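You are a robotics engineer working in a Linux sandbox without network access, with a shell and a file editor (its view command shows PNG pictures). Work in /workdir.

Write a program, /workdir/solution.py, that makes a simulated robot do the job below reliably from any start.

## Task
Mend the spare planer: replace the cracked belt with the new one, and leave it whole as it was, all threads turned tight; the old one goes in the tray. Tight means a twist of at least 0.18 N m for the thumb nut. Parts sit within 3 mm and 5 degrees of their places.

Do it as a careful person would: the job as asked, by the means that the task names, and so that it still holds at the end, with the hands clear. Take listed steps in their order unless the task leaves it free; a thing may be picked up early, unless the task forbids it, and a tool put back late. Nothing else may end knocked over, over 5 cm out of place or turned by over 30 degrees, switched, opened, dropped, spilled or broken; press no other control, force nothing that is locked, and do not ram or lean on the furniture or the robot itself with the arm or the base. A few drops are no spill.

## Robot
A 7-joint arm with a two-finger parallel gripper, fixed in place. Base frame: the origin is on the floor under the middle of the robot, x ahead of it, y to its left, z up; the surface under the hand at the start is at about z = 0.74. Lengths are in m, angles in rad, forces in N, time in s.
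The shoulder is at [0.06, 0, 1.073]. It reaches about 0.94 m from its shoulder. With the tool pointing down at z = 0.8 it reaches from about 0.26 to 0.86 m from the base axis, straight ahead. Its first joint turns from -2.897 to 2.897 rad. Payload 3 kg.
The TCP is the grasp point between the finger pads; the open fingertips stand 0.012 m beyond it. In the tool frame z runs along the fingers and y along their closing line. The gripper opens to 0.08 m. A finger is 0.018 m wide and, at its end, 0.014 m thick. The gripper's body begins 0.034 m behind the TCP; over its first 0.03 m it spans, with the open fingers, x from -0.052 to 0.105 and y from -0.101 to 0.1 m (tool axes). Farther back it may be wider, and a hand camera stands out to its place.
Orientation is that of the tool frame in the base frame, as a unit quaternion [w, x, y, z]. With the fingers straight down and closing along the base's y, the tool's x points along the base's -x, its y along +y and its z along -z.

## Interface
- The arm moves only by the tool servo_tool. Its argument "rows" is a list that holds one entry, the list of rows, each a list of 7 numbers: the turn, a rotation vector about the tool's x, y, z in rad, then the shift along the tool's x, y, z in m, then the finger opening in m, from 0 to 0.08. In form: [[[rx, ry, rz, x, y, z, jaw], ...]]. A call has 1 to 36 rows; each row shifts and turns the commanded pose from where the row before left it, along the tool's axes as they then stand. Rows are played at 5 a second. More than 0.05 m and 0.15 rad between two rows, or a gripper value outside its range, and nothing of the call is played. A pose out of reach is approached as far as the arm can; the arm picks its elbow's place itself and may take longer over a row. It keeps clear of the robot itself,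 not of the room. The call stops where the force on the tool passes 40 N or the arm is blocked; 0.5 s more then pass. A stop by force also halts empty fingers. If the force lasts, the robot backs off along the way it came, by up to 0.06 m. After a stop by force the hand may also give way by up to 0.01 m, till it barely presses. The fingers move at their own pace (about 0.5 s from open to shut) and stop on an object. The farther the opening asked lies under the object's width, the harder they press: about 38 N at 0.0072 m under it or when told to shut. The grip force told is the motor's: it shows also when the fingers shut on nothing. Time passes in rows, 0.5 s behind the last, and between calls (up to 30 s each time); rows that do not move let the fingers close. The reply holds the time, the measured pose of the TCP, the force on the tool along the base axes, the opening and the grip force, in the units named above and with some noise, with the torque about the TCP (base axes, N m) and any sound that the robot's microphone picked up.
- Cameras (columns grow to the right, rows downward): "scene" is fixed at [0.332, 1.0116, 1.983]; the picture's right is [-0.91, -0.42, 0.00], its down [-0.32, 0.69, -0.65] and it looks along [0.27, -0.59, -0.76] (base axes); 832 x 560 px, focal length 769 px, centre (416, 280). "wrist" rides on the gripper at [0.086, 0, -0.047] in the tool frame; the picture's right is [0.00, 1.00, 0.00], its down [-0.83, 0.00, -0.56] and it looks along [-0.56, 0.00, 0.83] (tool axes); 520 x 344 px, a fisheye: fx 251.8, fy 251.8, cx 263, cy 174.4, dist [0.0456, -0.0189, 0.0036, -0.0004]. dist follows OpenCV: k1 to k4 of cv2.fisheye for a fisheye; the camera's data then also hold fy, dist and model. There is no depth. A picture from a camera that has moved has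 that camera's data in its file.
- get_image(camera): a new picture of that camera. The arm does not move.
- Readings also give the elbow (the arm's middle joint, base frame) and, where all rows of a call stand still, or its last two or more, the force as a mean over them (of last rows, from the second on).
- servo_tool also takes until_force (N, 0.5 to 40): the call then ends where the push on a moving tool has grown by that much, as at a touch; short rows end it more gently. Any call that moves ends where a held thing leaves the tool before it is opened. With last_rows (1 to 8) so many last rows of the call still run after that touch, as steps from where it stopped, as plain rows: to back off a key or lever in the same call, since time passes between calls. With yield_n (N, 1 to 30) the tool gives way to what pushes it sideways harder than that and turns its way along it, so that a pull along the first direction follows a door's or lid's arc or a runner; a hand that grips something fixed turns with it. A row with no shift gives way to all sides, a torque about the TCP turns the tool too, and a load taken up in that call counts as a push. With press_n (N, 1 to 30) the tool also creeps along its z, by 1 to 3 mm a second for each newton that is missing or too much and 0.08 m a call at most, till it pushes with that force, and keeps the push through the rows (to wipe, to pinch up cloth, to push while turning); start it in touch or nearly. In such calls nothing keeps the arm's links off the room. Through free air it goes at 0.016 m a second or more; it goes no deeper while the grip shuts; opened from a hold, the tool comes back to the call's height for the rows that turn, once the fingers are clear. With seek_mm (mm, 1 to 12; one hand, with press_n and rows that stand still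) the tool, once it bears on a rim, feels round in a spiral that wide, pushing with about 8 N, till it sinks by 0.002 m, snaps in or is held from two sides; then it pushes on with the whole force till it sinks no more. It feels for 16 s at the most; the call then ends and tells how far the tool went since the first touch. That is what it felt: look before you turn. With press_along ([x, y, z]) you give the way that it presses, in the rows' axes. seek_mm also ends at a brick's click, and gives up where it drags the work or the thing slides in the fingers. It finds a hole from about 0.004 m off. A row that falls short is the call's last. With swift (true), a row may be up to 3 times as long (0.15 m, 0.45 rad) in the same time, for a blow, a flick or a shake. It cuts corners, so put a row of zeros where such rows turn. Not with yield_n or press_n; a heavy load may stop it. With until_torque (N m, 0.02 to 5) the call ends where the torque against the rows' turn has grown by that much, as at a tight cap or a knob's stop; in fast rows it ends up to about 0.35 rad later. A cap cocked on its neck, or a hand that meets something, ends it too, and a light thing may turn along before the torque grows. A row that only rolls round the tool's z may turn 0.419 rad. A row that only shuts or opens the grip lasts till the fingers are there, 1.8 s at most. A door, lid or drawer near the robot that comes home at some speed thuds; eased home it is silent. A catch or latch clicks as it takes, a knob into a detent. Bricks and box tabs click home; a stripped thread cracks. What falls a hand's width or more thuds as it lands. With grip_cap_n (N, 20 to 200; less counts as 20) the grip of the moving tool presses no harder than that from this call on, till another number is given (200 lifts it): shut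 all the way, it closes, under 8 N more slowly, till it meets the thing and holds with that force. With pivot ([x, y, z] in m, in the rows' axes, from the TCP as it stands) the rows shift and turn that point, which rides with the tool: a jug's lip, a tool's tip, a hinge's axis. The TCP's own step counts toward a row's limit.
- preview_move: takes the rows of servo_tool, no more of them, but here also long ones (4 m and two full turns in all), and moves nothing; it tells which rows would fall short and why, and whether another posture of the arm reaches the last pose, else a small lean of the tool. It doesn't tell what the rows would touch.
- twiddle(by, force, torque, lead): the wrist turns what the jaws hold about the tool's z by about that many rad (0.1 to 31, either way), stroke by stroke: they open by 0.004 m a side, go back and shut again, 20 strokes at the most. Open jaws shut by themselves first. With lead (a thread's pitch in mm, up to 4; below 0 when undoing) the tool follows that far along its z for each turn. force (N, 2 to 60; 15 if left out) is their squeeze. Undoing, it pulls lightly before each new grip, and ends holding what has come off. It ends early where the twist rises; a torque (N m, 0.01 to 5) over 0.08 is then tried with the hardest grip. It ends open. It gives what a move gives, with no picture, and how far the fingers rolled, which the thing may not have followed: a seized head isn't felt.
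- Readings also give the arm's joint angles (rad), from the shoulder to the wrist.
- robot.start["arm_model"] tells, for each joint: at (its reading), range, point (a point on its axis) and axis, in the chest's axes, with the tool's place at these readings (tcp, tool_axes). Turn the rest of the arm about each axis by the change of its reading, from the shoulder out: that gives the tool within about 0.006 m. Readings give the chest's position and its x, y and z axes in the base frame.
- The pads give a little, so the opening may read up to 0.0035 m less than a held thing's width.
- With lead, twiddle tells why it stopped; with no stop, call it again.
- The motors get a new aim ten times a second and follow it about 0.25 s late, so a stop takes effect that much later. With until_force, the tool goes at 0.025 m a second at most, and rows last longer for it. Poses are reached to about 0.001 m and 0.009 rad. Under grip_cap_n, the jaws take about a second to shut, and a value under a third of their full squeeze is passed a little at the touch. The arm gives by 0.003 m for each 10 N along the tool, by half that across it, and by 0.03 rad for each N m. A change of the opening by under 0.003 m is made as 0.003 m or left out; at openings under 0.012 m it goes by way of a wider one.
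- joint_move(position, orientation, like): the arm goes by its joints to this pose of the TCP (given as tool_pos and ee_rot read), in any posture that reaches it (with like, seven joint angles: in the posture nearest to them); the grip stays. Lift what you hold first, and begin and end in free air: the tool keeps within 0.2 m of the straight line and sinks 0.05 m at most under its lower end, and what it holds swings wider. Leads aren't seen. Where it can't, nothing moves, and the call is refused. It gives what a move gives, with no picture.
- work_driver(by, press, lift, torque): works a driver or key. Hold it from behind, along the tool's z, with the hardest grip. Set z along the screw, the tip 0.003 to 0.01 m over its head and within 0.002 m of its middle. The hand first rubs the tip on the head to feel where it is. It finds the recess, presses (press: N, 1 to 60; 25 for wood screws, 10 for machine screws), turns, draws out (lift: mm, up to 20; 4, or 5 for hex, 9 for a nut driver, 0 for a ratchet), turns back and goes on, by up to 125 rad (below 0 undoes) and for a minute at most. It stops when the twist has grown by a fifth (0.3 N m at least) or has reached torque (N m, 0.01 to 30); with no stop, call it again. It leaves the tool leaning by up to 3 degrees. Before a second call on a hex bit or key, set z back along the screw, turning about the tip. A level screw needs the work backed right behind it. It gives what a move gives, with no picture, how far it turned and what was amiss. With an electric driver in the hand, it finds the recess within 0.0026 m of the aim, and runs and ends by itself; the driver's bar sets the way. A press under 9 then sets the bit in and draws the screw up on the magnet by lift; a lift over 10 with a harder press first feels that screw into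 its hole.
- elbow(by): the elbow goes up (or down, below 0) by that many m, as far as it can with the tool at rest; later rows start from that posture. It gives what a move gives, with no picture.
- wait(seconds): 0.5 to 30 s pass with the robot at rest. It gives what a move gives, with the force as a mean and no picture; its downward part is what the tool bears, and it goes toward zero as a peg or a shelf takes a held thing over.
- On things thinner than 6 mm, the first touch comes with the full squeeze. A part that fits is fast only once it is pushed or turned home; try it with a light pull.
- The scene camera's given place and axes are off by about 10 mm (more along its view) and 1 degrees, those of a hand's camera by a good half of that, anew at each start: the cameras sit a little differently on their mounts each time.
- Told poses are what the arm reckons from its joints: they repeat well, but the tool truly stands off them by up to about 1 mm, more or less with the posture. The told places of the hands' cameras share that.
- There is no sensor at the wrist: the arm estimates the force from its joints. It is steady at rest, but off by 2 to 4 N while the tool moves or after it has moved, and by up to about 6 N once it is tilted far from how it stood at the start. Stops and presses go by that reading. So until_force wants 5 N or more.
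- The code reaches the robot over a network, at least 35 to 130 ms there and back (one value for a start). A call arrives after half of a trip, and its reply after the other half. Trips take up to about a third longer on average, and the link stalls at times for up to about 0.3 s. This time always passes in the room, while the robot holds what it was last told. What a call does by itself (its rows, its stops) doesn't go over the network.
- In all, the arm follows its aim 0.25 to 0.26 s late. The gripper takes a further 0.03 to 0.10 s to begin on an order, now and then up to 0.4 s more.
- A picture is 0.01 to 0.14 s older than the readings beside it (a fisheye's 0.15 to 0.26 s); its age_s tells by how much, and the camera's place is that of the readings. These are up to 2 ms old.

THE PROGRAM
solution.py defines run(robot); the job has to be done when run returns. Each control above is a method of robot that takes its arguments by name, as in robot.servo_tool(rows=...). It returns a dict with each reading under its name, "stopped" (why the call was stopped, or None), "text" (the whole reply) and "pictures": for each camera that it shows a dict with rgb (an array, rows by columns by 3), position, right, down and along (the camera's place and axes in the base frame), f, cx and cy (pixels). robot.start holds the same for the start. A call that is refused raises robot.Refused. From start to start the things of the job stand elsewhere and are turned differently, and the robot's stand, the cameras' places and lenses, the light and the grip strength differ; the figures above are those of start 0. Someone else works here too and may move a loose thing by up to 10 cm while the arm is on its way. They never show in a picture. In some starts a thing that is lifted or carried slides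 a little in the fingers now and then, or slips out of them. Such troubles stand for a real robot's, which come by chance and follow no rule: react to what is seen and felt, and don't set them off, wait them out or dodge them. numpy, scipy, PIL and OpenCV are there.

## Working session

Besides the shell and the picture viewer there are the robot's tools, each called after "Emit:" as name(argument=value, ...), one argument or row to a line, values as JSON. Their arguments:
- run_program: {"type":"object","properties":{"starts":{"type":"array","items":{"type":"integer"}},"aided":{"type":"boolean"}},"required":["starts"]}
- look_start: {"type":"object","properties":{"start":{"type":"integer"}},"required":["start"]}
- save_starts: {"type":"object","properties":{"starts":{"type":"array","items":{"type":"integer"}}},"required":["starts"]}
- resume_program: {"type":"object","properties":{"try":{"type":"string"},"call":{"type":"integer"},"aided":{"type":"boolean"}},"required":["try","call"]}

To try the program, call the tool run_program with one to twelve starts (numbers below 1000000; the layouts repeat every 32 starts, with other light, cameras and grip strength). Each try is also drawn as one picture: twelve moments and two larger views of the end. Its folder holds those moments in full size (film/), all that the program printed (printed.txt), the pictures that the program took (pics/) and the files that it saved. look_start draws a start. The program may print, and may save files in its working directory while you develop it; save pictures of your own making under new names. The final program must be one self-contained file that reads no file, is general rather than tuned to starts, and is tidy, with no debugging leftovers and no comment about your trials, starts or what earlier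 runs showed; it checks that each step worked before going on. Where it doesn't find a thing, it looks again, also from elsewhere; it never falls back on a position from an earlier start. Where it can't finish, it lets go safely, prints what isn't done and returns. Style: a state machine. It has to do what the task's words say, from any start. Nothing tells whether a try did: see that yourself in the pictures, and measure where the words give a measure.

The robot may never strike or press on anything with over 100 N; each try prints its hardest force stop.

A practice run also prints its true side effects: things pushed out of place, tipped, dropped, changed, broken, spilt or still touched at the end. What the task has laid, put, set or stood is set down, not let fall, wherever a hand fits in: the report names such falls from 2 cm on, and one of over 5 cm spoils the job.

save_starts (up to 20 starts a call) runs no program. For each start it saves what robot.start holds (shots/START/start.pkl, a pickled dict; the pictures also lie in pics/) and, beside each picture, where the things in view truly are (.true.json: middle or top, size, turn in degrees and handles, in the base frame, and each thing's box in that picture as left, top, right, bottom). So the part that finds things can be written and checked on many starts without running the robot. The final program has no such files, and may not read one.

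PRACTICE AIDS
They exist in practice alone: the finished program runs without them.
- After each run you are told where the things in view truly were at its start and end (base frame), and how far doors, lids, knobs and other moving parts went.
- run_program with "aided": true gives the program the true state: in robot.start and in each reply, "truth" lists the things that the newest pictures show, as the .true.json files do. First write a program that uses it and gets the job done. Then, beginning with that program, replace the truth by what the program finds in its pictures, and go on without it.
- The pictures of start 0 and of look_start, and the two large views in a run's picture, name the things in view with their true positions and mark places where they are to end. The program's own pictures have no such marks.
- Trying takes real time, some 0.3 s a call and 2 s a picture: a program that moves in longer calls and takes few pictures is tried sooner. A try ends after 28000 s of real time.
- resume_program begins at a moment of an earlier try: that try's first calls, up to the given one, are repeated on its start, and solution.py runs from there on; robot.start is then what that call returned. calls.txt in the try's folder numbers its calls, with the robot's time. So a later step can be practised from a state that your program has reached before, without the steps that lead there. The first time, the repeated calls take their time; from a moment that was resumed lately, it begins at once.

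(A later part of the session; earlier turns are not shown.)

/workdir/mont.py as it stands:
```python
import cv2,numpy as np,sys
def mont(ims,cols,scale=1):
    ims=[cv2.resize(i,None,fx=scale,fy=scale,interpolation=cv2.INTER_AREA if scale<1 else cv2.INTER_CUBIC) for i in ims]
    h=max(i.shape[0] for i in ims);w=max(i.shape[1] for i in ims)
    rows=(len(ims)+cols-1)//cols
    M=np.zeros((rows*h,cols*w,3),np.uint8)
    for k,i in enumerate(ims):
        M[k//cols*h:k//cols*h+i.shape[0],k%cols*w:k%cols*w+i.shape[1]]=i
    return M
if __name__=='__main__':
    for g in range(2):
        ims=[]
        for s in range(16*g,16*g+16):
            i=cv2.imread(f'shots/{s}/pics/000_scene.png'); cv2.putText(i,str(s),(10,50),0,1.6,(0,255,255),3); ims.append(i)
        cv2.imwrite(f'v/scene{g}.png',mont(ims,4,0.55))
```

View /workdir/v/a.png

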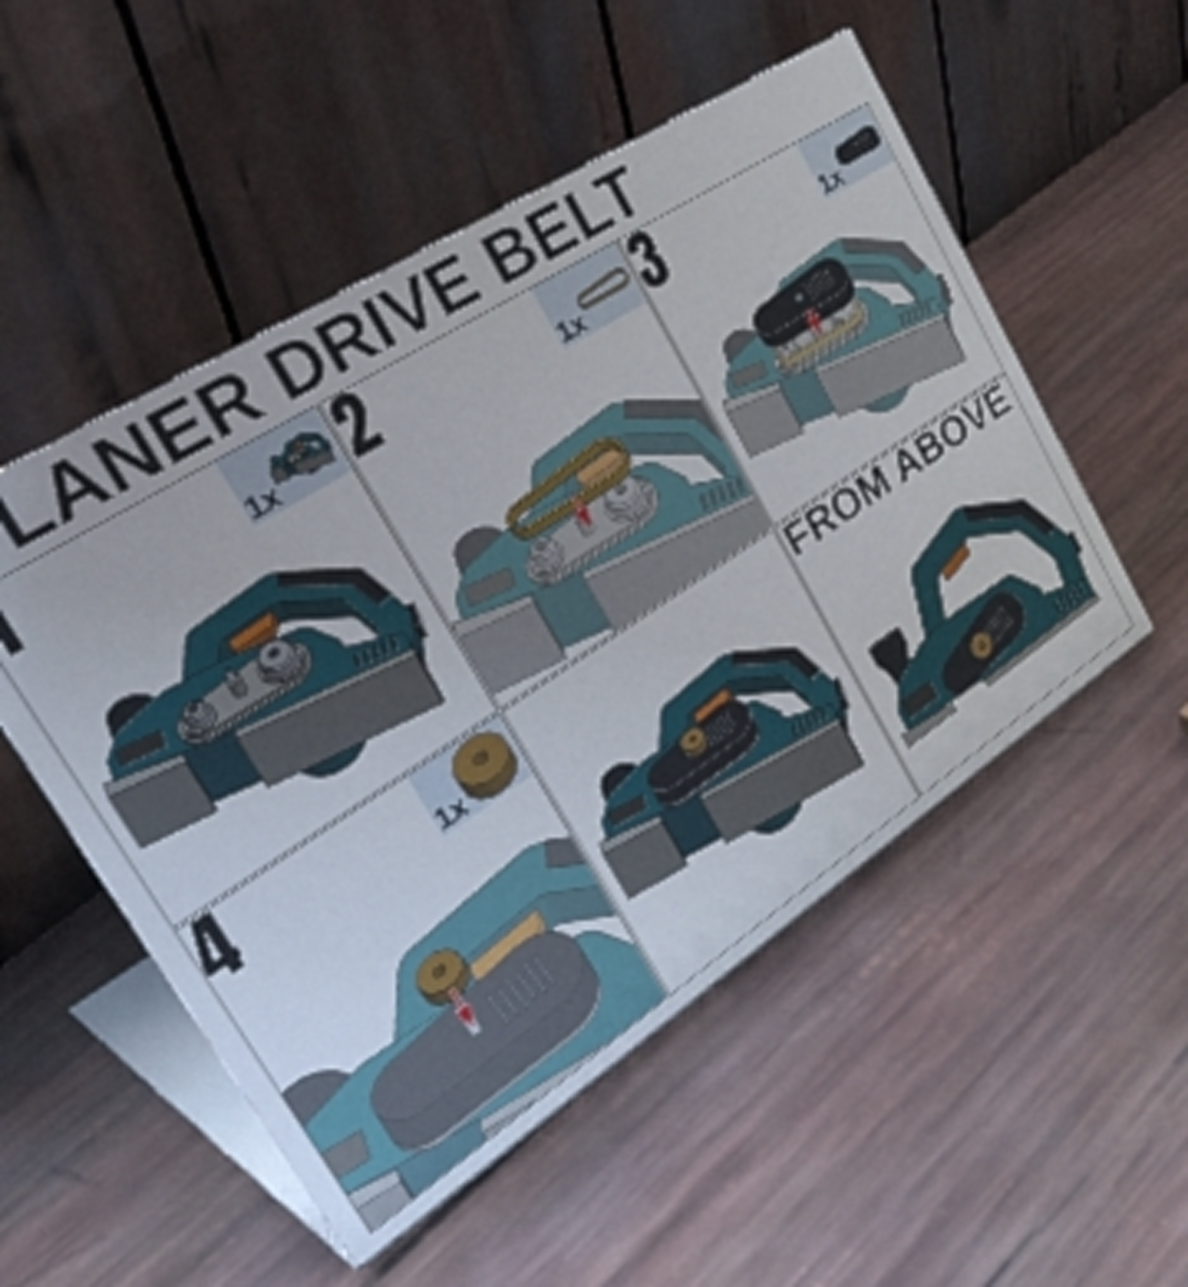

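View /workdir/v/b.png

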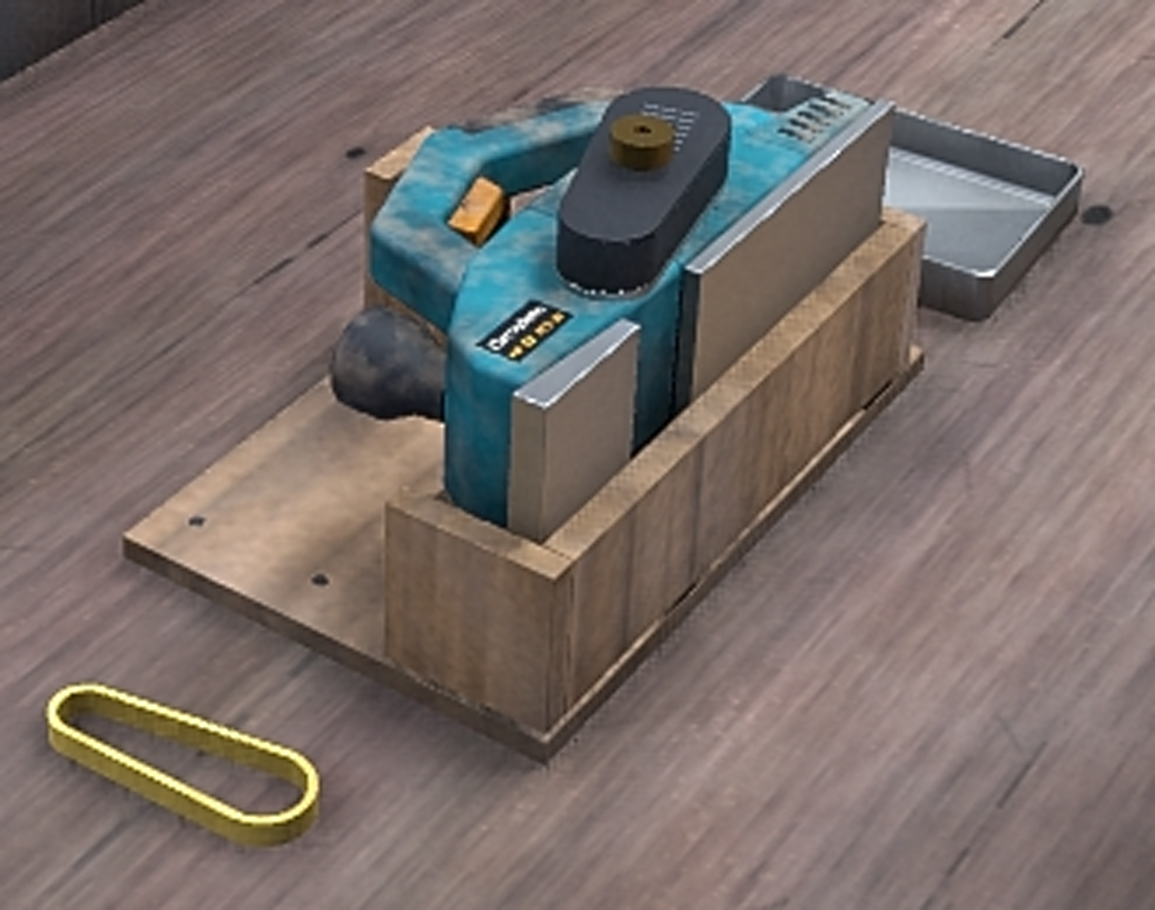

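```bash
cd /workdir; mkdir -p dev; cat > dev/lib0.py <<'E'
import numpy as np, pickle, cv2
from scipy.spatial.transform import Rotation as Rot

def down(yaw):
    c,s=np.cos(yaw),np.sin(yaw)
    return np.array([[-c,-s,0],[-s,c,0],[0,0,-1.]])
class A:
    def __init__(s,robot):
        s.r=robot; s.last=robot.start; s.jaw=min(0.08,robot.start['opening']); s.log=[]; s.n=0
    def take(s,rep,tag=''):
        s.last=rep
        print('---',tag,'\n',rep['text'].replace('\n',' | '), 'STOP',rep['stopped'], 'pics',list(rep.get('pictures',{})))
        return rep
    @property
    def p(s): return np.array(s.last['tool_pos'])
    @property
    def R(s):
        q=s.last['ee_rot']; return Rot.from_quat([q[1],q[2],q[3],q[0]]).as_matrix()
    def rows(s,p,R,step=0.04,astep=0.13):
        p0,R0=s.p,s.R
        rv=Rot.from_matrix(R0.T@R).as_rotvec()
        n=max(1,int(np.ceil(np.linalg.norm(p-p0)/step)),int(np.ceil(np.linalg.norm(rv)/astep)))
        out=[];Rk=R0
        for k in range(n):
            out.append([*(rv/n),*(Rk.T@(p-p0)/n),s.jaw]); Rk=Rk@Rot.from_rotvec(rv/n).as_matrix()
        return [[float(x) for x in r] for r in out]
    def go(s,p,R=None,step=0.04,**k):
        p=np.array(p,float); R=s.R if R is None else R
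        rows=s.rows(p,R,step)
        for i in range(0,len(rows),36):
            rep=s.take(s.r.servo_tool(rows=[rows[i:i+36]],**k),f'go {p.round(4)} {k}')
            if rep['stopped']: break
        print('   err mm',((s.p-p)*1e3).round(2),'deg',np.degrees(Rot.from_matrix(R.T@s.R).as_rotvec()).round(2))
        return rep
    def grip(s,w,n=1,**k):
        s.jaw=w
        return s.take(s.r.servo_tool(rows=[[[0,0,0,0,0,0,w]]*n],**k),f'grip {w}')
    def pic(s,cam='wrist',tag=''):
        rep=s.r.get_image(camera=cam)
        if s.n==0: print(rep.keys())
        d={k:v for k,v in rep.items()}
        for k in ('tool_pos','ee_rot','opening'): d.setdefault(k,s.last[k])
        pickle.dump(d,open(f'pic{s.n:02d}_{tag}.pkl','wb')); s.n+=1
        if 'truth' in rep: print('TRUTH',rep['truth'])
        return rep
def find(truth,name):
    if isinstance(truth,dict):
        if 'things' in truth: truth=truth['things']
        else: truth=[t for v in truth.values() for t in (v['things'] if isinstance(v,dict) else v)]
    for t in truth:
        if t['name']==name: return t
E
cat > dev/e1.py <<'E'
def run(robot):
    a=A(robot); print(robot.start['truth']); print([m for m in dir(robot) if not m.startswith('_')])
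    nut=np.array(find(robot.start['truth'],'thumb nut')['centre'])
    R=down(np.radians(14))
    a.go(nut+[0,0,0.15],R); a.pic(tag='hi')
    a.go(nut+[0,0,0.08],R); a.pic(tag='mid')
    a.go(nut+[0,0,0.04],R); a.pic(tag='lo')
    a.jaw=0.04
    a.go([nut[0],nut[1],0.935],R,step=0.01); a.pic(tag='at')
    for i in range(3):
        rep=a.take(robot.twiddle(by=-31,force=20,torque=0.6,lead=-1.0),'twiddle')
        a.pic(tag='tw')
        if rep['opening']<0.028: break
E
cat dev/lib0.py dev/e1.py > solution.py
```

```text
(no output)
```

Emit:
run_program(
  starts=[0],
  aided=true,
)

```text
start 0: the program ran to its end; ended at 174 s after 14 calls; force stops 0; side effects: service nut is still touched; picture: runs/004_start0/film.png
truly, at the start (base frame, m): belt middle [0.705, 0.337, 0.746], turned 142.0 degrees; belt cover middle [0.694, 0.03, 0.908], turned -76.0 degrees; thumb nut middle [0.693, 0.033, 0.928], turned -90.0 degrees; service scrap top [0.718, -0.26, 0.744], turned -88.0 degrees
truly, at the end (base frame, m): belt middle [0.705, 0.337, 0.746], turned 142.0 degrees; belt cover middle [0.694, 0.03, 0.908], turned -76.0 degrees; thumb nut middle [0.692, 0.033, 0.94], turned -68.0 degrees; spare planer middle [0.742, 0.015, 0.846], turned -90.0 degrees; tray middle [0.718, -0.26, 0.755], turned -88.0 degrees
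ot_top_z': [0.74, 0.77]}]
--- twiddle 
 time_s: 143.3 | tool_pos: [0.6924, 0.0324, 0.938] | ee_rot: [-0.002, 0.927, 0.375, 0.006] | force: [-0.5, 0.7, -1.0] | mean force: [-0.54, 0.64, -0.97] | ft_torque: [0.09, 0.03, -0.17] | opening: 0.0378 | finger_force: 0.1 | joint angles: [-0.543, 0.489, 0.653, 1.871, -0.365, 0.894, -3.629] | elbow: [0.2629, -0.0638, 1.3208] | chest position: [-0.0002, 0.0, 1.0731] | chest axes: [[1.0, 0.0, 0.0], [0.0, 1.0, 0.0], [0.0, 0.0, 1.0]] | fingers rolled: -15.708 | strokes: 6 STOP None pics []
TRUTH [{'name': 'belt', 'centre': [0.705, 0.337, 0.746], 'size': [0.117, 0.041, 0.012], 'yaw': 142.0, 'tilt': 0, 'foot_top_z': [0.74, 0.752]}, {'name': 'belt cover', 'centre': [0.694, 0.03, 0.908], 'size': [0.128, 0.053, 0.025], 'yaw': -76.0, 'tilt': 0, 'foot_top_z': [0.896, 0.921]}, {'name': 'thumb nut', 'centre': [0.693, 0.033, 0.934], 'size': [0.026, 0.026, 0.015], 'yaw': -68.0, 'tilt': 0, 'foot_top_z': [0.926, 0.941]}, {'name': 'spare planer', 'centre': [0.742, 0.015, 0.846], 'size': [0.294, 0.178, 0.175], 'yaw': -90.0, 'tilt': 0, 'foot_top_z': [0.758, 0.933]}, {'name': 'tray', 'centre': [0.718, -0.26, 0.755], 'size': [0.13, 0.18, 0.03], 'yaw': -88.0, 'tilt': 0, 'foot_top_z': [0.74, 0.77]}]
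--- twiddle 
 time_s: 173.6 | tool_pos: [0.6924, 0.0324, 0.9437] | ee_rot: [-0.002, 0.927, 0.376, 0.004] | force: [0.1, 0.7, -1.9] | ft_torque: [0.1, -0.02, -0.17] | opening: 0.0237 | finger_force: 19.4 | joint angles: [-0.543, 0.48, 0.653, 1.866, -0.358, 0.909, -3.636] | elbow: [0.261, -0.062, 1.323] | chest position: [-0.0002, 0.0, 1.0731] | chest axes: [[1.0, 0.0, 0.0], [0.0, 1.0, 0.0], [0.0, 0.0, 1.0]] | fingers rolled: -6.283 | strokes: 3 | stopped: it has come off its thread and is still held STOP it has come off its thread and is still held pics []
TRUTH [{'name': 'belt', 'centre': [0.705, 0.337, 0.746], 'size': [0.117, 0.041, 0.012], 'yaw': 142.0, 'tilt': 0, 'foot_top_z': [0.74, 0.752]}, {'name': 'belt cover', 'centre': [0.694, 0.03, 0.908], 'size': [0.128, 0.053, 0.025], 'yaw': -76.0, 'tilt': 0, 'foot_top_z': [0.896, 0.921]}, {'name': 'thumb nut', 'centre': [0.692, 0.033, 0.94], 'size': [0.026, 0.026, 0.015], 'yaw': -68.0, 'tilt': 0, 'foot_top_z': [0.932, 0.947]}, {'name': 'spare planer', 'centre': [0.742, 0.015, 0.846], 'size': [0.294, 0.178, 0.175], 'yaw': -90.0, 'tilt': 0, 'foot_top_z': [0.758, 0.933]}, {'name': 'tray', 'centre': [0.718, -0.26, 0.755], 'size': [0.13, 0.18, 0.03], 'yaw': -88.0, 'tilt': 0, 'foot_top_z': [0.74, 0.77]}]
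```

```bash
cd /workdir; ls runs/004_start0 runs/004_start0/pics; cat runs/004_start0/calls.txt; cut -c1-700 runs/004_start0/printed.txt | grep -v TRUTH | sed 's/| elbow.*1.0\]\]//' 
```

```text
runs/004_start0:
calls.txt
film
film.png
pic00_hi.pkl
pic01_mid.pkl
pic02_lo.pkl
pic03_at.pkl
pic04_tw.pkl
pic05_tw.pkl
pic06_tw.pkl
pics
printed.txt
solution.py

runs/004_start0/pics:
000_scene.json
000_scene.png
000_wrist.json
000_wrist.png
002_wrist.json
002_wrist.png
004_wrist.json
004_wrist.png
007_wrist.json
007_wrist.png
009_wrist.json
009_wrist.png
012_wrist.json
012_wrist.png
015_wrist.json
015_wrist.png
018_wrist.json
018_wrist.png
1 3.7 s servo_tool
2 3.8 s get_image
3 4.7 s servo_tool
4 4.7 s get_image
5 6.2 s servo_tool
6 6.3 s get_image
7 7.6 s servo_tool
8 7.7 s get_image
9 71.6 s twiddle
10 71.7 s get_image
11 143.3 s twiddle
12 143.3 s get_image
13 173.6 s twiddle
14 173.7 s get_image
[{'name': 'belt', 'centre': [0.705, 0.337, 0.746], 'size': [0.117, 0.041, 0.012], 'yaw': 142.0, 'tilt': 0, 'foot_top_z': [0.74, 0.752]}, {'name': 'belt cover', 'centre': [0.694, 0.03, 0.908], 'size': [0.128, 0.053, 0.025], 'yaw': -76.0, 'tilt': 0, 'foot_top_z': [0.896, 0.921]}, {'name': 'thumb nut', 'centre': [0.693, 0.033, 0.928], 'size': [0.026, 0.026, 0.015], 'yaw': -90.0, 'tilt': 0, 'foot_top_z': [0.921, 0.936]}, {'name': 'service scrap', 'top': [0.718, -0.26, 0.744], 'size': [0.124, 0.174], 'yaw': -88.0}]
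['Refused', 'start']
--- go [0.693 0.033 1.078] {} 
 time_s: 3.7 | tool_pos: [0.6934, 0.0331, 1.08] | ee_rot: [-0.001, -0.123, 0.992, -0.001] | force: [-0.9, 1.2, -1.7] | ft_torque: [-0.11, -0.09, -0.18] | opening: 0.08 | finger_force: 0.1 | joint angles: [-0.133, 0.262, 0.208, 1.707, -0.059, 1.18, -0.157]  STOP None pics []
   err mm [0.4 0.1 2. ] deg [ 0.1   0.13 -0.14]
dict_keys(['stopped', 'text', 'taken', 'truth', 'pictures'])
--- go [0.693 0.033 1.008] {} 
 time_s: 4.7 | tool_pos: [0.693, 0.0333, 1.0075] | ee_rot: [0.002, -0.123, 0.992, 0.001] | force: [-0.7, -0.5, 0.4] | ft_torque: [0.04, 0.02, -0.01] | opening: 0.08 | finger_force: 0.1 | joint angles: [-0.127, 0.319, 0.199, 1.817, -0.072, 1.011, -0.147]  STOP None pics []
   err mm [ 0.   0.3 -0.5] deg [-0.09 -0.24 -0.14]
--- go [0.693 0.033 0.968] {} 
 time_s: 6.2 | tool_pos: [0.6927, 0.0333, 0.968] | ee_rot: [0.002, -0.123, 0.992, 0.001] | force: [0.1, -0.1, 0.3] | ft_torque: [0.08, 0.03, -0.06] | opening: 0.08 | finger_force: 0.0 | joint angles: [-0.124, 0.365, 0.192, 1.857, -0.084, 0.925, -0.14]  STOP None pics []
   err mm [-0.3  0.3 -0. ] deg [-0.09 -0.24 -0.14]
--- go [0.693 0.033 0.935] {} 
 time_s: 7.6 | tool_pos: [0.6927, 0.0335, 0.9342] | ee_rot: [-0.001, -0.119, 0.993, 0.0] | force: [-0.2, -0.6, 0.6] | ft_torque: [0.09, 0.06, 0.1] | opening: 0.04 | finger_force: 0.1 | joint angles: [-0.115, 0.415, 0.183, 1.874, -0.098, 0.864, -0.124]  STOP None pics []
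   err mm [-0.3  0.5 -0.8] deg [-0.01  0.11  0.33]
--- twiddle 
 time_s: 71.6 | tool_pos: [0.6931, 0.0328, 0.9366] | ee_rot: [0.004, 0.928, 0.374, 0.002] | force: [0.8, 0.1, -0.4] | mean force: [0.74, 0.09, -0.38] | ft_torque: [0.04, 0.16, -0.12] | opening: 0.0387 | finger_force: 0.1 | joint angles: [-0.56, 0.504, 0.679, 1.864, -0.405, 0.908, -3.599]  | fingers rolled: -16.232 | strokes: 6 STOP None pics []
--- twiddle 
 time_s: 143.3 | tool_pos: [0.6924, 0.0324, 0.938] | ee_rot: [-0.002, 0.927, 0.375, 0.006] | force: [-0.5, 0.7, -1.0] | mean force: [-0.54, 0.64, -0.97] | ft_torque: [0.09, 0.03, -0.17] | opening: 0.0378 | finger_force: 0.1 | joint angles: [-0.543, 0.489, 0.653, 1.871, -0.365, 0.894, -3.629]  | fingers rolled: -15.708 | strokes: 6 STOP None pics []
--- twiddle 
 time_s: 173.6 | tool_pos: [0.6924, 0.0324, 0.9437] | ee_rot: [-0.002, 0.927, 0.376, 0.004] | force: [0.1, 0.7, -1.9] | ft_torque: [0.1, -0.02, -0.17] | opening: 0.0237 | finger_force: 19.4 | joint angles: [-0.543, 0.48, 0.653, 1.866, -0.358, 0.909, -3.636]  | fingers rolled: -6.283 | strokes: 3 | stopped: it has come off its thread and is still held STOP it has come off its thread and is still held pics []
```

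View /workdir/runs/004_start0/film.png

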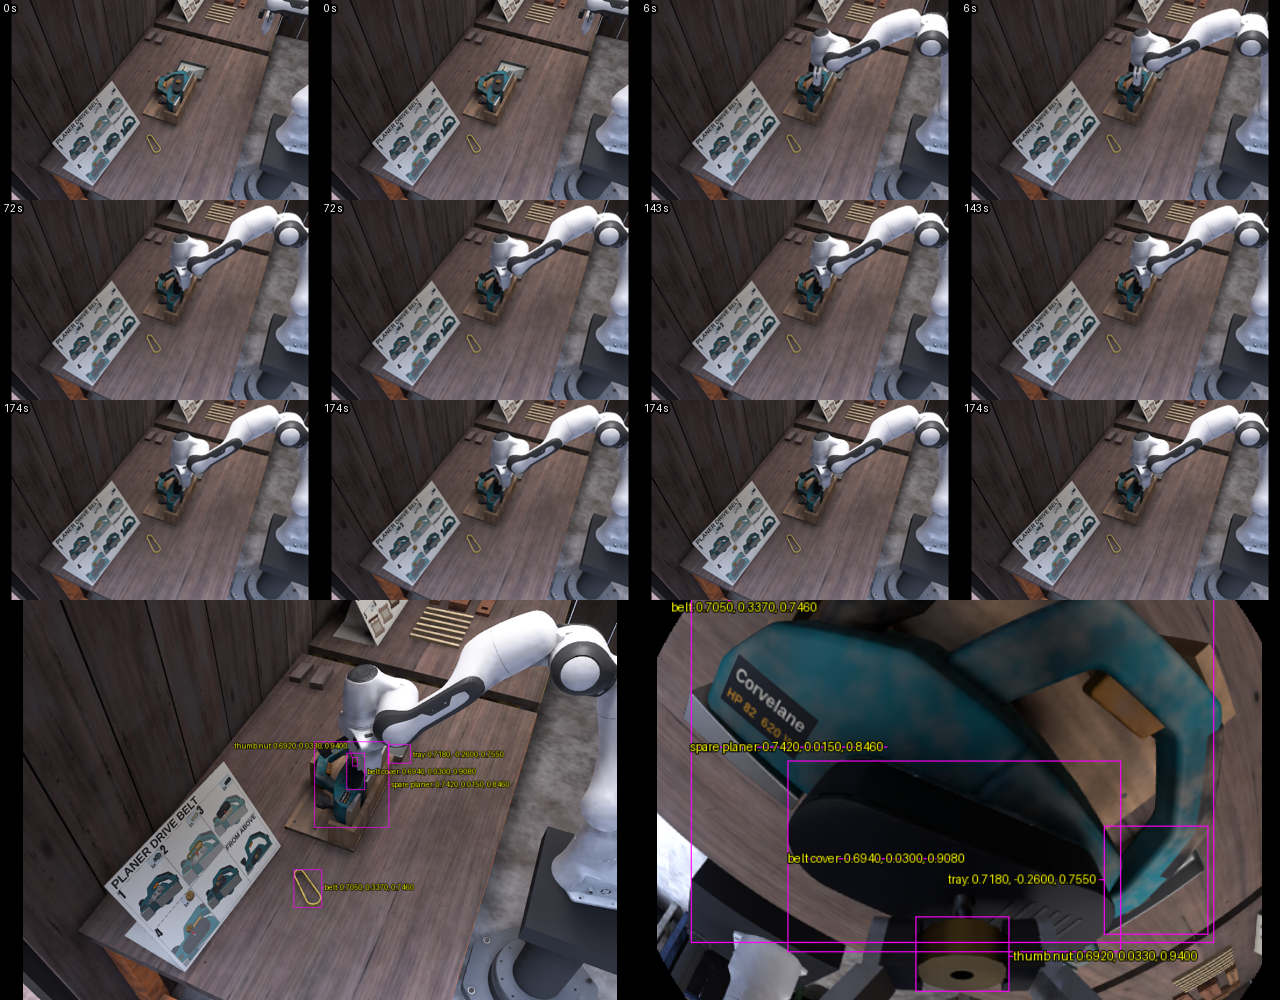

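```bash
cd /workdir; cat > mm.py <<'E'
import sys,cv2,glob
from mont import mont
# usage: mm.py out cols scale files...
out,cols,scale=sys.argv[1],int(sys.argv[2]),float(sys.argv[3])
ims=[]
for f in sys.argv[4:]:
    i=cv2.imread(f); cv2.putText(i,f.split('/')[-1][:-4],(4,14),0,0.45,(0,255,255),1); ims.append(i)
cv2.imwrite(out,mont(ims,cols,scale))
E
python3 mm.py v/a.png 2 1.5 runs/004_start0/pics/{002,004,007,009,012,018}_wrist.png; grep TRUTH runs/004_start0/printed.txt | grep -o "'thumb nut'[^}]*"
```

```text
'thumb nut', 'centre': [0.693, 0.033, 0.928], 'size': [0.026, 0.026, 0.015], 'yaw': -90.0, 'tilt': 0, 'foot_top_z': [0.921, 0.936]
'thumb nut', 'centre': [0.693, 0.033, 0.928], 'size': [0.026, 0.026, 0.015], 'yaw': -90.0, 'tilt': 0, 'foot_top_z': [0.921, 0.936]
'thumb nut', 'centre': [0.693, 0.033, 0.928], 'size': [0.026, 0.026, 0.015], 'yaw': -90.0, 'tilt': 0, 'foot_top_z': [0.921, 0.936]
'thumb nut', 'centre': [0.693, 0.033, 0.928], 'size': [0.026, 0.026, 0.015], 'yaw': -90.0, 'tilt': 0, 'foot_top_z': [0.921, 0.936]
'thumb nut', 'centre': [0.693, 0.033, 0.931], 'size': [0.026, 0.026, 0.015], 'yaw': 111.0, 'tilt': 0, 'foot_top_z': [0.924, 0.939]
'thumb nut', 'centre': [0.693, 0.033, 0.934], 'size': [0.026, 0.026, 0.015], 'yaw': -68.0, 'tilt': 0, 'foot_top_z': [0.926, 0.941]
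'thumb nut', 'centre': [0.692, 0.033, 0.94], 'size': [0.026, 0.026, 0.015], 'yaw': -68.0, 'tilt': 0, 'foot_top_z': [0.932, 0.947]
```

View /workdir/v/a.png

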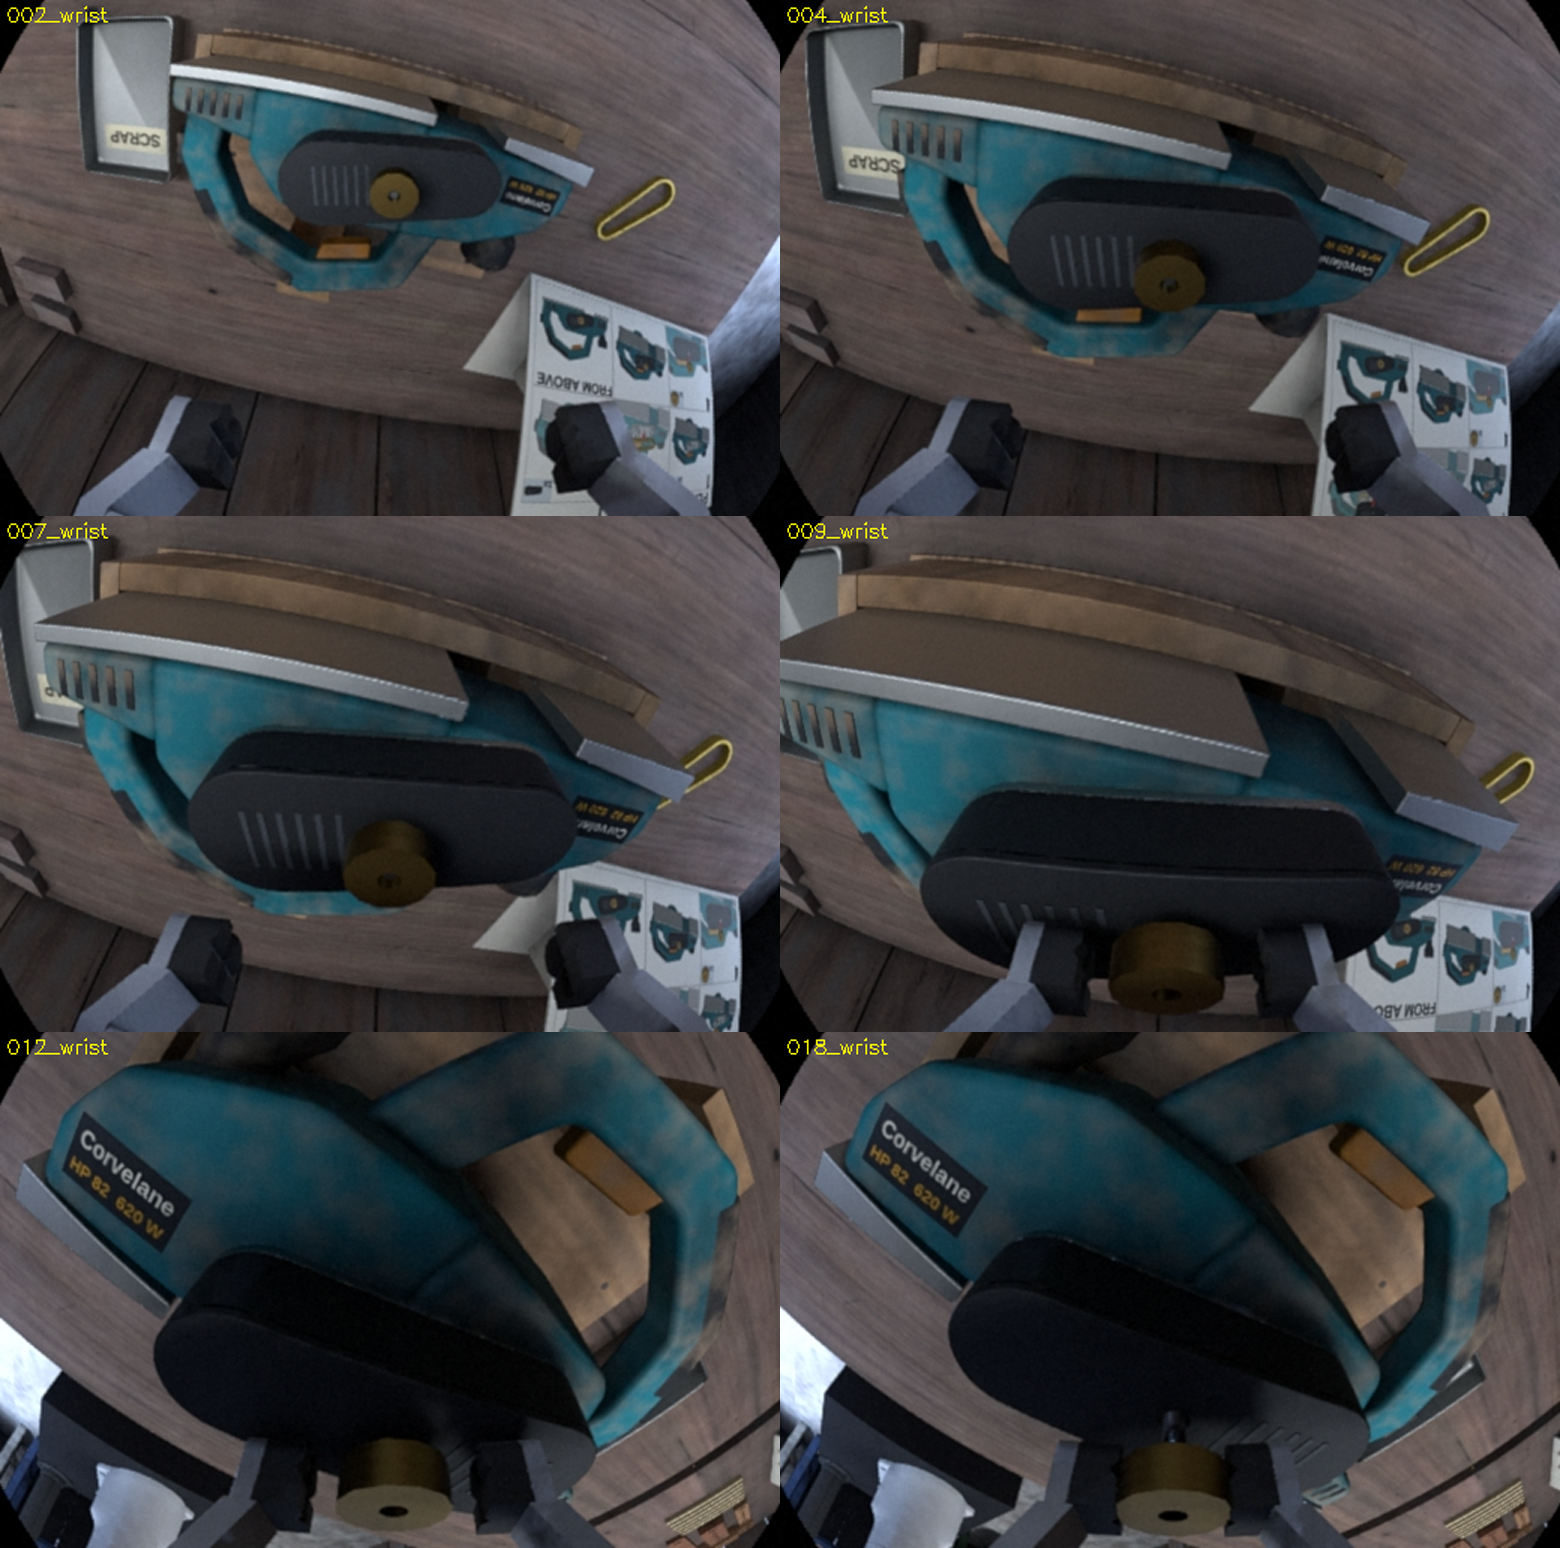

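```bash
cd /workdir; sed -i "s/print('---',tag,'\\\\n',rep\['text'\].replace('\\\\n',' | '), 'STOP',rep\['stopped'\], 'pics',list(rep.get('pictures',{})))/print('---',tag,'::',' | '.join(l for l in rep['text'].split('\\\\n') if not l.startswith(('elbow','chest'))))/" dev/lib0.py; python3 - <<'E'
import re
s=open('/workdir/dev/lib0.py').read()
s=s.replace("if 'truth' in rep: print('TRUTH',rep['truth'])","if 'truth' in rep: print('TRUTH',[(t['name'],t.get('centre'),t.get('yaw'),t.get('tilt'))+((t.get('size'),) if 'crack' in t['name'] else ()) for t in rep['truth'] if t['name'] not in ('tray','spare planer')])")
s=s.replace("if s.n==0: print(rep.keys())","")
open('/workdir/dev/lib0.py','w').write(s)
E
cat > dev/e2.py <<'E'
def run(robot):
    a=A(robot); a.jaw=0.02
    nut=np.array([0.693,0.033,0.928])
    a.go(a.p+[0,0,0.05],step=0.01); a.pic(tag='nutup')
    a.go(a.p+[-0.03,0,0.03],down(np.radians(100)))
    a.go([0.53,0.08,1.0],down(0))
    a.go([0.53,0.08,0.78],down(0))
    a.go([0.53,0.08,0.745],down(0),step=0.005,until_force=6)
    a.grip(0.05); a.go(a.p+[0,0,0.08]); a.pic(tag='nutparked')
    a.jaw=0.08
    a.go([0.55,0.05,1.03]);
    R=down(np.radians(14-90))
    c=np.array([0.694,0.030,0.912])
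    a.go(c+[0,0,0.12],R); a.pic(tag='cov')
    a.go(c+[0,0,0.04],R); a.pic(tag='cov')
    a.go(c,R,step=0.01,until_force=8); a.pic(tag='cov')
    a.grip(0.0,grip_cap_n=25); a.pic(tag='covgrip')
    a.go(a.p+[0,0,0.01],step=0.002)
    a.go(a.p+[0,0,0.05],step=0.005); a.pic(tag='covup')
    a.go([0.53,-0.1,1.0],down(0))
    a.go([0.53,-0.1,0.775],down(0))
    a.go([0.53,-0.1,0.745],down(0),step=0.005,until_force=6)
    a.grip(0.08); a.go(a.p+[0,0,0.12]); a.pic(tag='covparked')
    a.go([0.55,-0.05,1.05]);
    for yaw in (14,14-90):
        R=down(np.radians(yaw))
        for h in (0.15,0.08,0.04):
            a.go(c+[0,0,h],R); robot.wait(seconds=0.5); a.pic(tag='open')
    a.go(c+[0,0,0.1],R)
E
cat dev/lib0.py dev/e2.py > solution.py
```

```text
(no output)
```

Emit:
resume_program(
  try="runs/004_start0",
  call=14,
  aided=true,
)

```text
start 0: the program ran to its end; ended at 229 s after 47 calls; force stops 0; side effects: none; picture: runs/005_start0/film.png
truly, at the start (base frame, m): belt middle [0.705, 0.337, 0.746], turned 142.0 degrees; belt cover middle [0.694, 0.03, 0.908], turned -76.0 degrees; thumb nut middle [0.693, 0.033, 0.928], turned -90.0 degrees; service scrap top [0.718, -0.26, 0.744], turned -88.0 degrees
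truly, at the end (base frame, m): belt middle [0.705, 0.337, 0.746], turned 142.0 degrees; belt cover middle [0.531, -0.1, 0.752], turned 0.0 degrees; thumb nut middle [0.531, 0.081, 0.747], turned 68.0 degrees; cracked belt middle [0.694, 0.03, 0.907], turned -76.0 degrees; spare planer middle [0.742, 0.015, 0.846], turned -90.0 degrees; tray middle [0.718, -0.26, 0.755], turned -88.0 degrees
0.2] deg [-0.26  0.2   0.33]
TRUTH [('belt', [0.705, 0.337, 0.746], 142.0, 0), ('belt cover', [0.531, -0.1, 0.752], 0.0, 0), ('thumb nut', [0.531, 0.081, 0.747], 68.0, 0), ('cracked belt', [0.694, 0.03, 0.907], -76.0, 0, [0.117, 0.041, 0.012])]
--- go [0.694 0.03  1.062] {} :: time_s: 222.8 | tool_pos: [0.6947, 0.0301, 1.061] | ee_rot: [0.001, 0.616, 0.788, 0.001] | force: [0.0, 1.1, -1.7] | ft_torque: [-0.02, 0.05, -0.17] | opening: 0.08 | finger_force: 0.0 | joint angles: [-0.23, 0.281, 0.311, 1.738, -0.093, 1.133, 1.433] | joints allow a turn about the tool's z of: [0.698, -5.585]
   err mm [ 0.7  0.1 -1. ] deg [-0.16 -0.02  0.03]
TRUTH [('belt', [0.705, 0.337, 0.746], 142.0, 0), ('belt cover', [0.531, -0.1, 0.752], 0.0, 0), ('thumb nut', [0.531, 0.081, 0.747], 68.0, 0), ('cracked belt', [0.694, 0.03, 0.907], -76.0, 0, [0.117, 0.041, 0.012]), ('service scrap', None, -88.0, None)]
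--- go [0.694 0.03  0.992] {} :: time_s: 224.9 | tool_pos: [0.6936, 0.03, 0.9927] | ee_rot: [0.0, 0.614, 0.789, 0.001] | force: [0.1, 0.4, -0.4] | ft_torque: [0.0, 0.04, -0.12] | opening: 0.08 | finger_force: 0.2 | joint angles: [-0.265, 0.351, 0.344, 1.827, -0.14, 0.986, 1.461] | joints allow a turn about the tool's z of: [0.698, -5.585]
   err mm [-0.4  0.   0.7] deg [-0.09  0.07 -0.22]
TRUTH [('belt', [0.705, 0.337, 0.746], 142.0, 0), ('belt cover', [0.531, -0.1, 0.752], 0.0, 0), ('thumb nut', [0.531, 0.081, 0.747], 68.0, 0), ('cracked belt', [0.694, 0.03, 0.907], -76.0, 0, [0.117, 0.041, 0.012])]
--- go [0.694 0.03  0.952] {} :: time_s: 226.9 | tool_pos: [0.6938, 0.0299, 0.9515] | ee_rot: [0.0, 0.614, 0.789, 0.0] | force: [1.3, 0.9, 0.5] | ft_torque: [0.01, 0.17, -0.03] | opening: 0.08 | finger_force: 0.1 | joint angles: [-0.251, 0.405, 0.326, 1.859, -0.162, 0.902, 1.475] | joints allow a turn about the tool's z of: [0.698, -5.585]
   err mm [-0.2 -0.1 -0.5] deg [ 0.    0.   -0.22]
TRUTH [('belt', [0.705, 0.337, 0.746], 142.0, 0), ('belt cover', [0.531, -0.1, 0.752], 0.0, 0), ('thumb nut', [0.531, 0.081, 0.747], 68.0, 0), ('cracked belt', [0.694, 0.03, 0.907], -76.0, 0, [0.117, 0.041, 0.012])]
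--- go [0.694 0.03  1.012] {} :: time_s: 228.9 | tool_pos: [0.6941, 0.0301, 1.0122] | ee_rot: [0.0, 0.618, 0.786, 0.0] | force: [0.6, -0.6, -0.3] | ft_torque: [0.17, 0.07, -0.13] | opening: 0.08 | finger_force: 0.1 | joint angles: [-0.251, 0.33, 0.332, 1.803, -0.122, 1.03, 1.457] | joints allow a turn about the tool's z of: [0.698, -5.585]
   err mm [0.1 0.1 0.2] deg [0.   0.   0.35]
```

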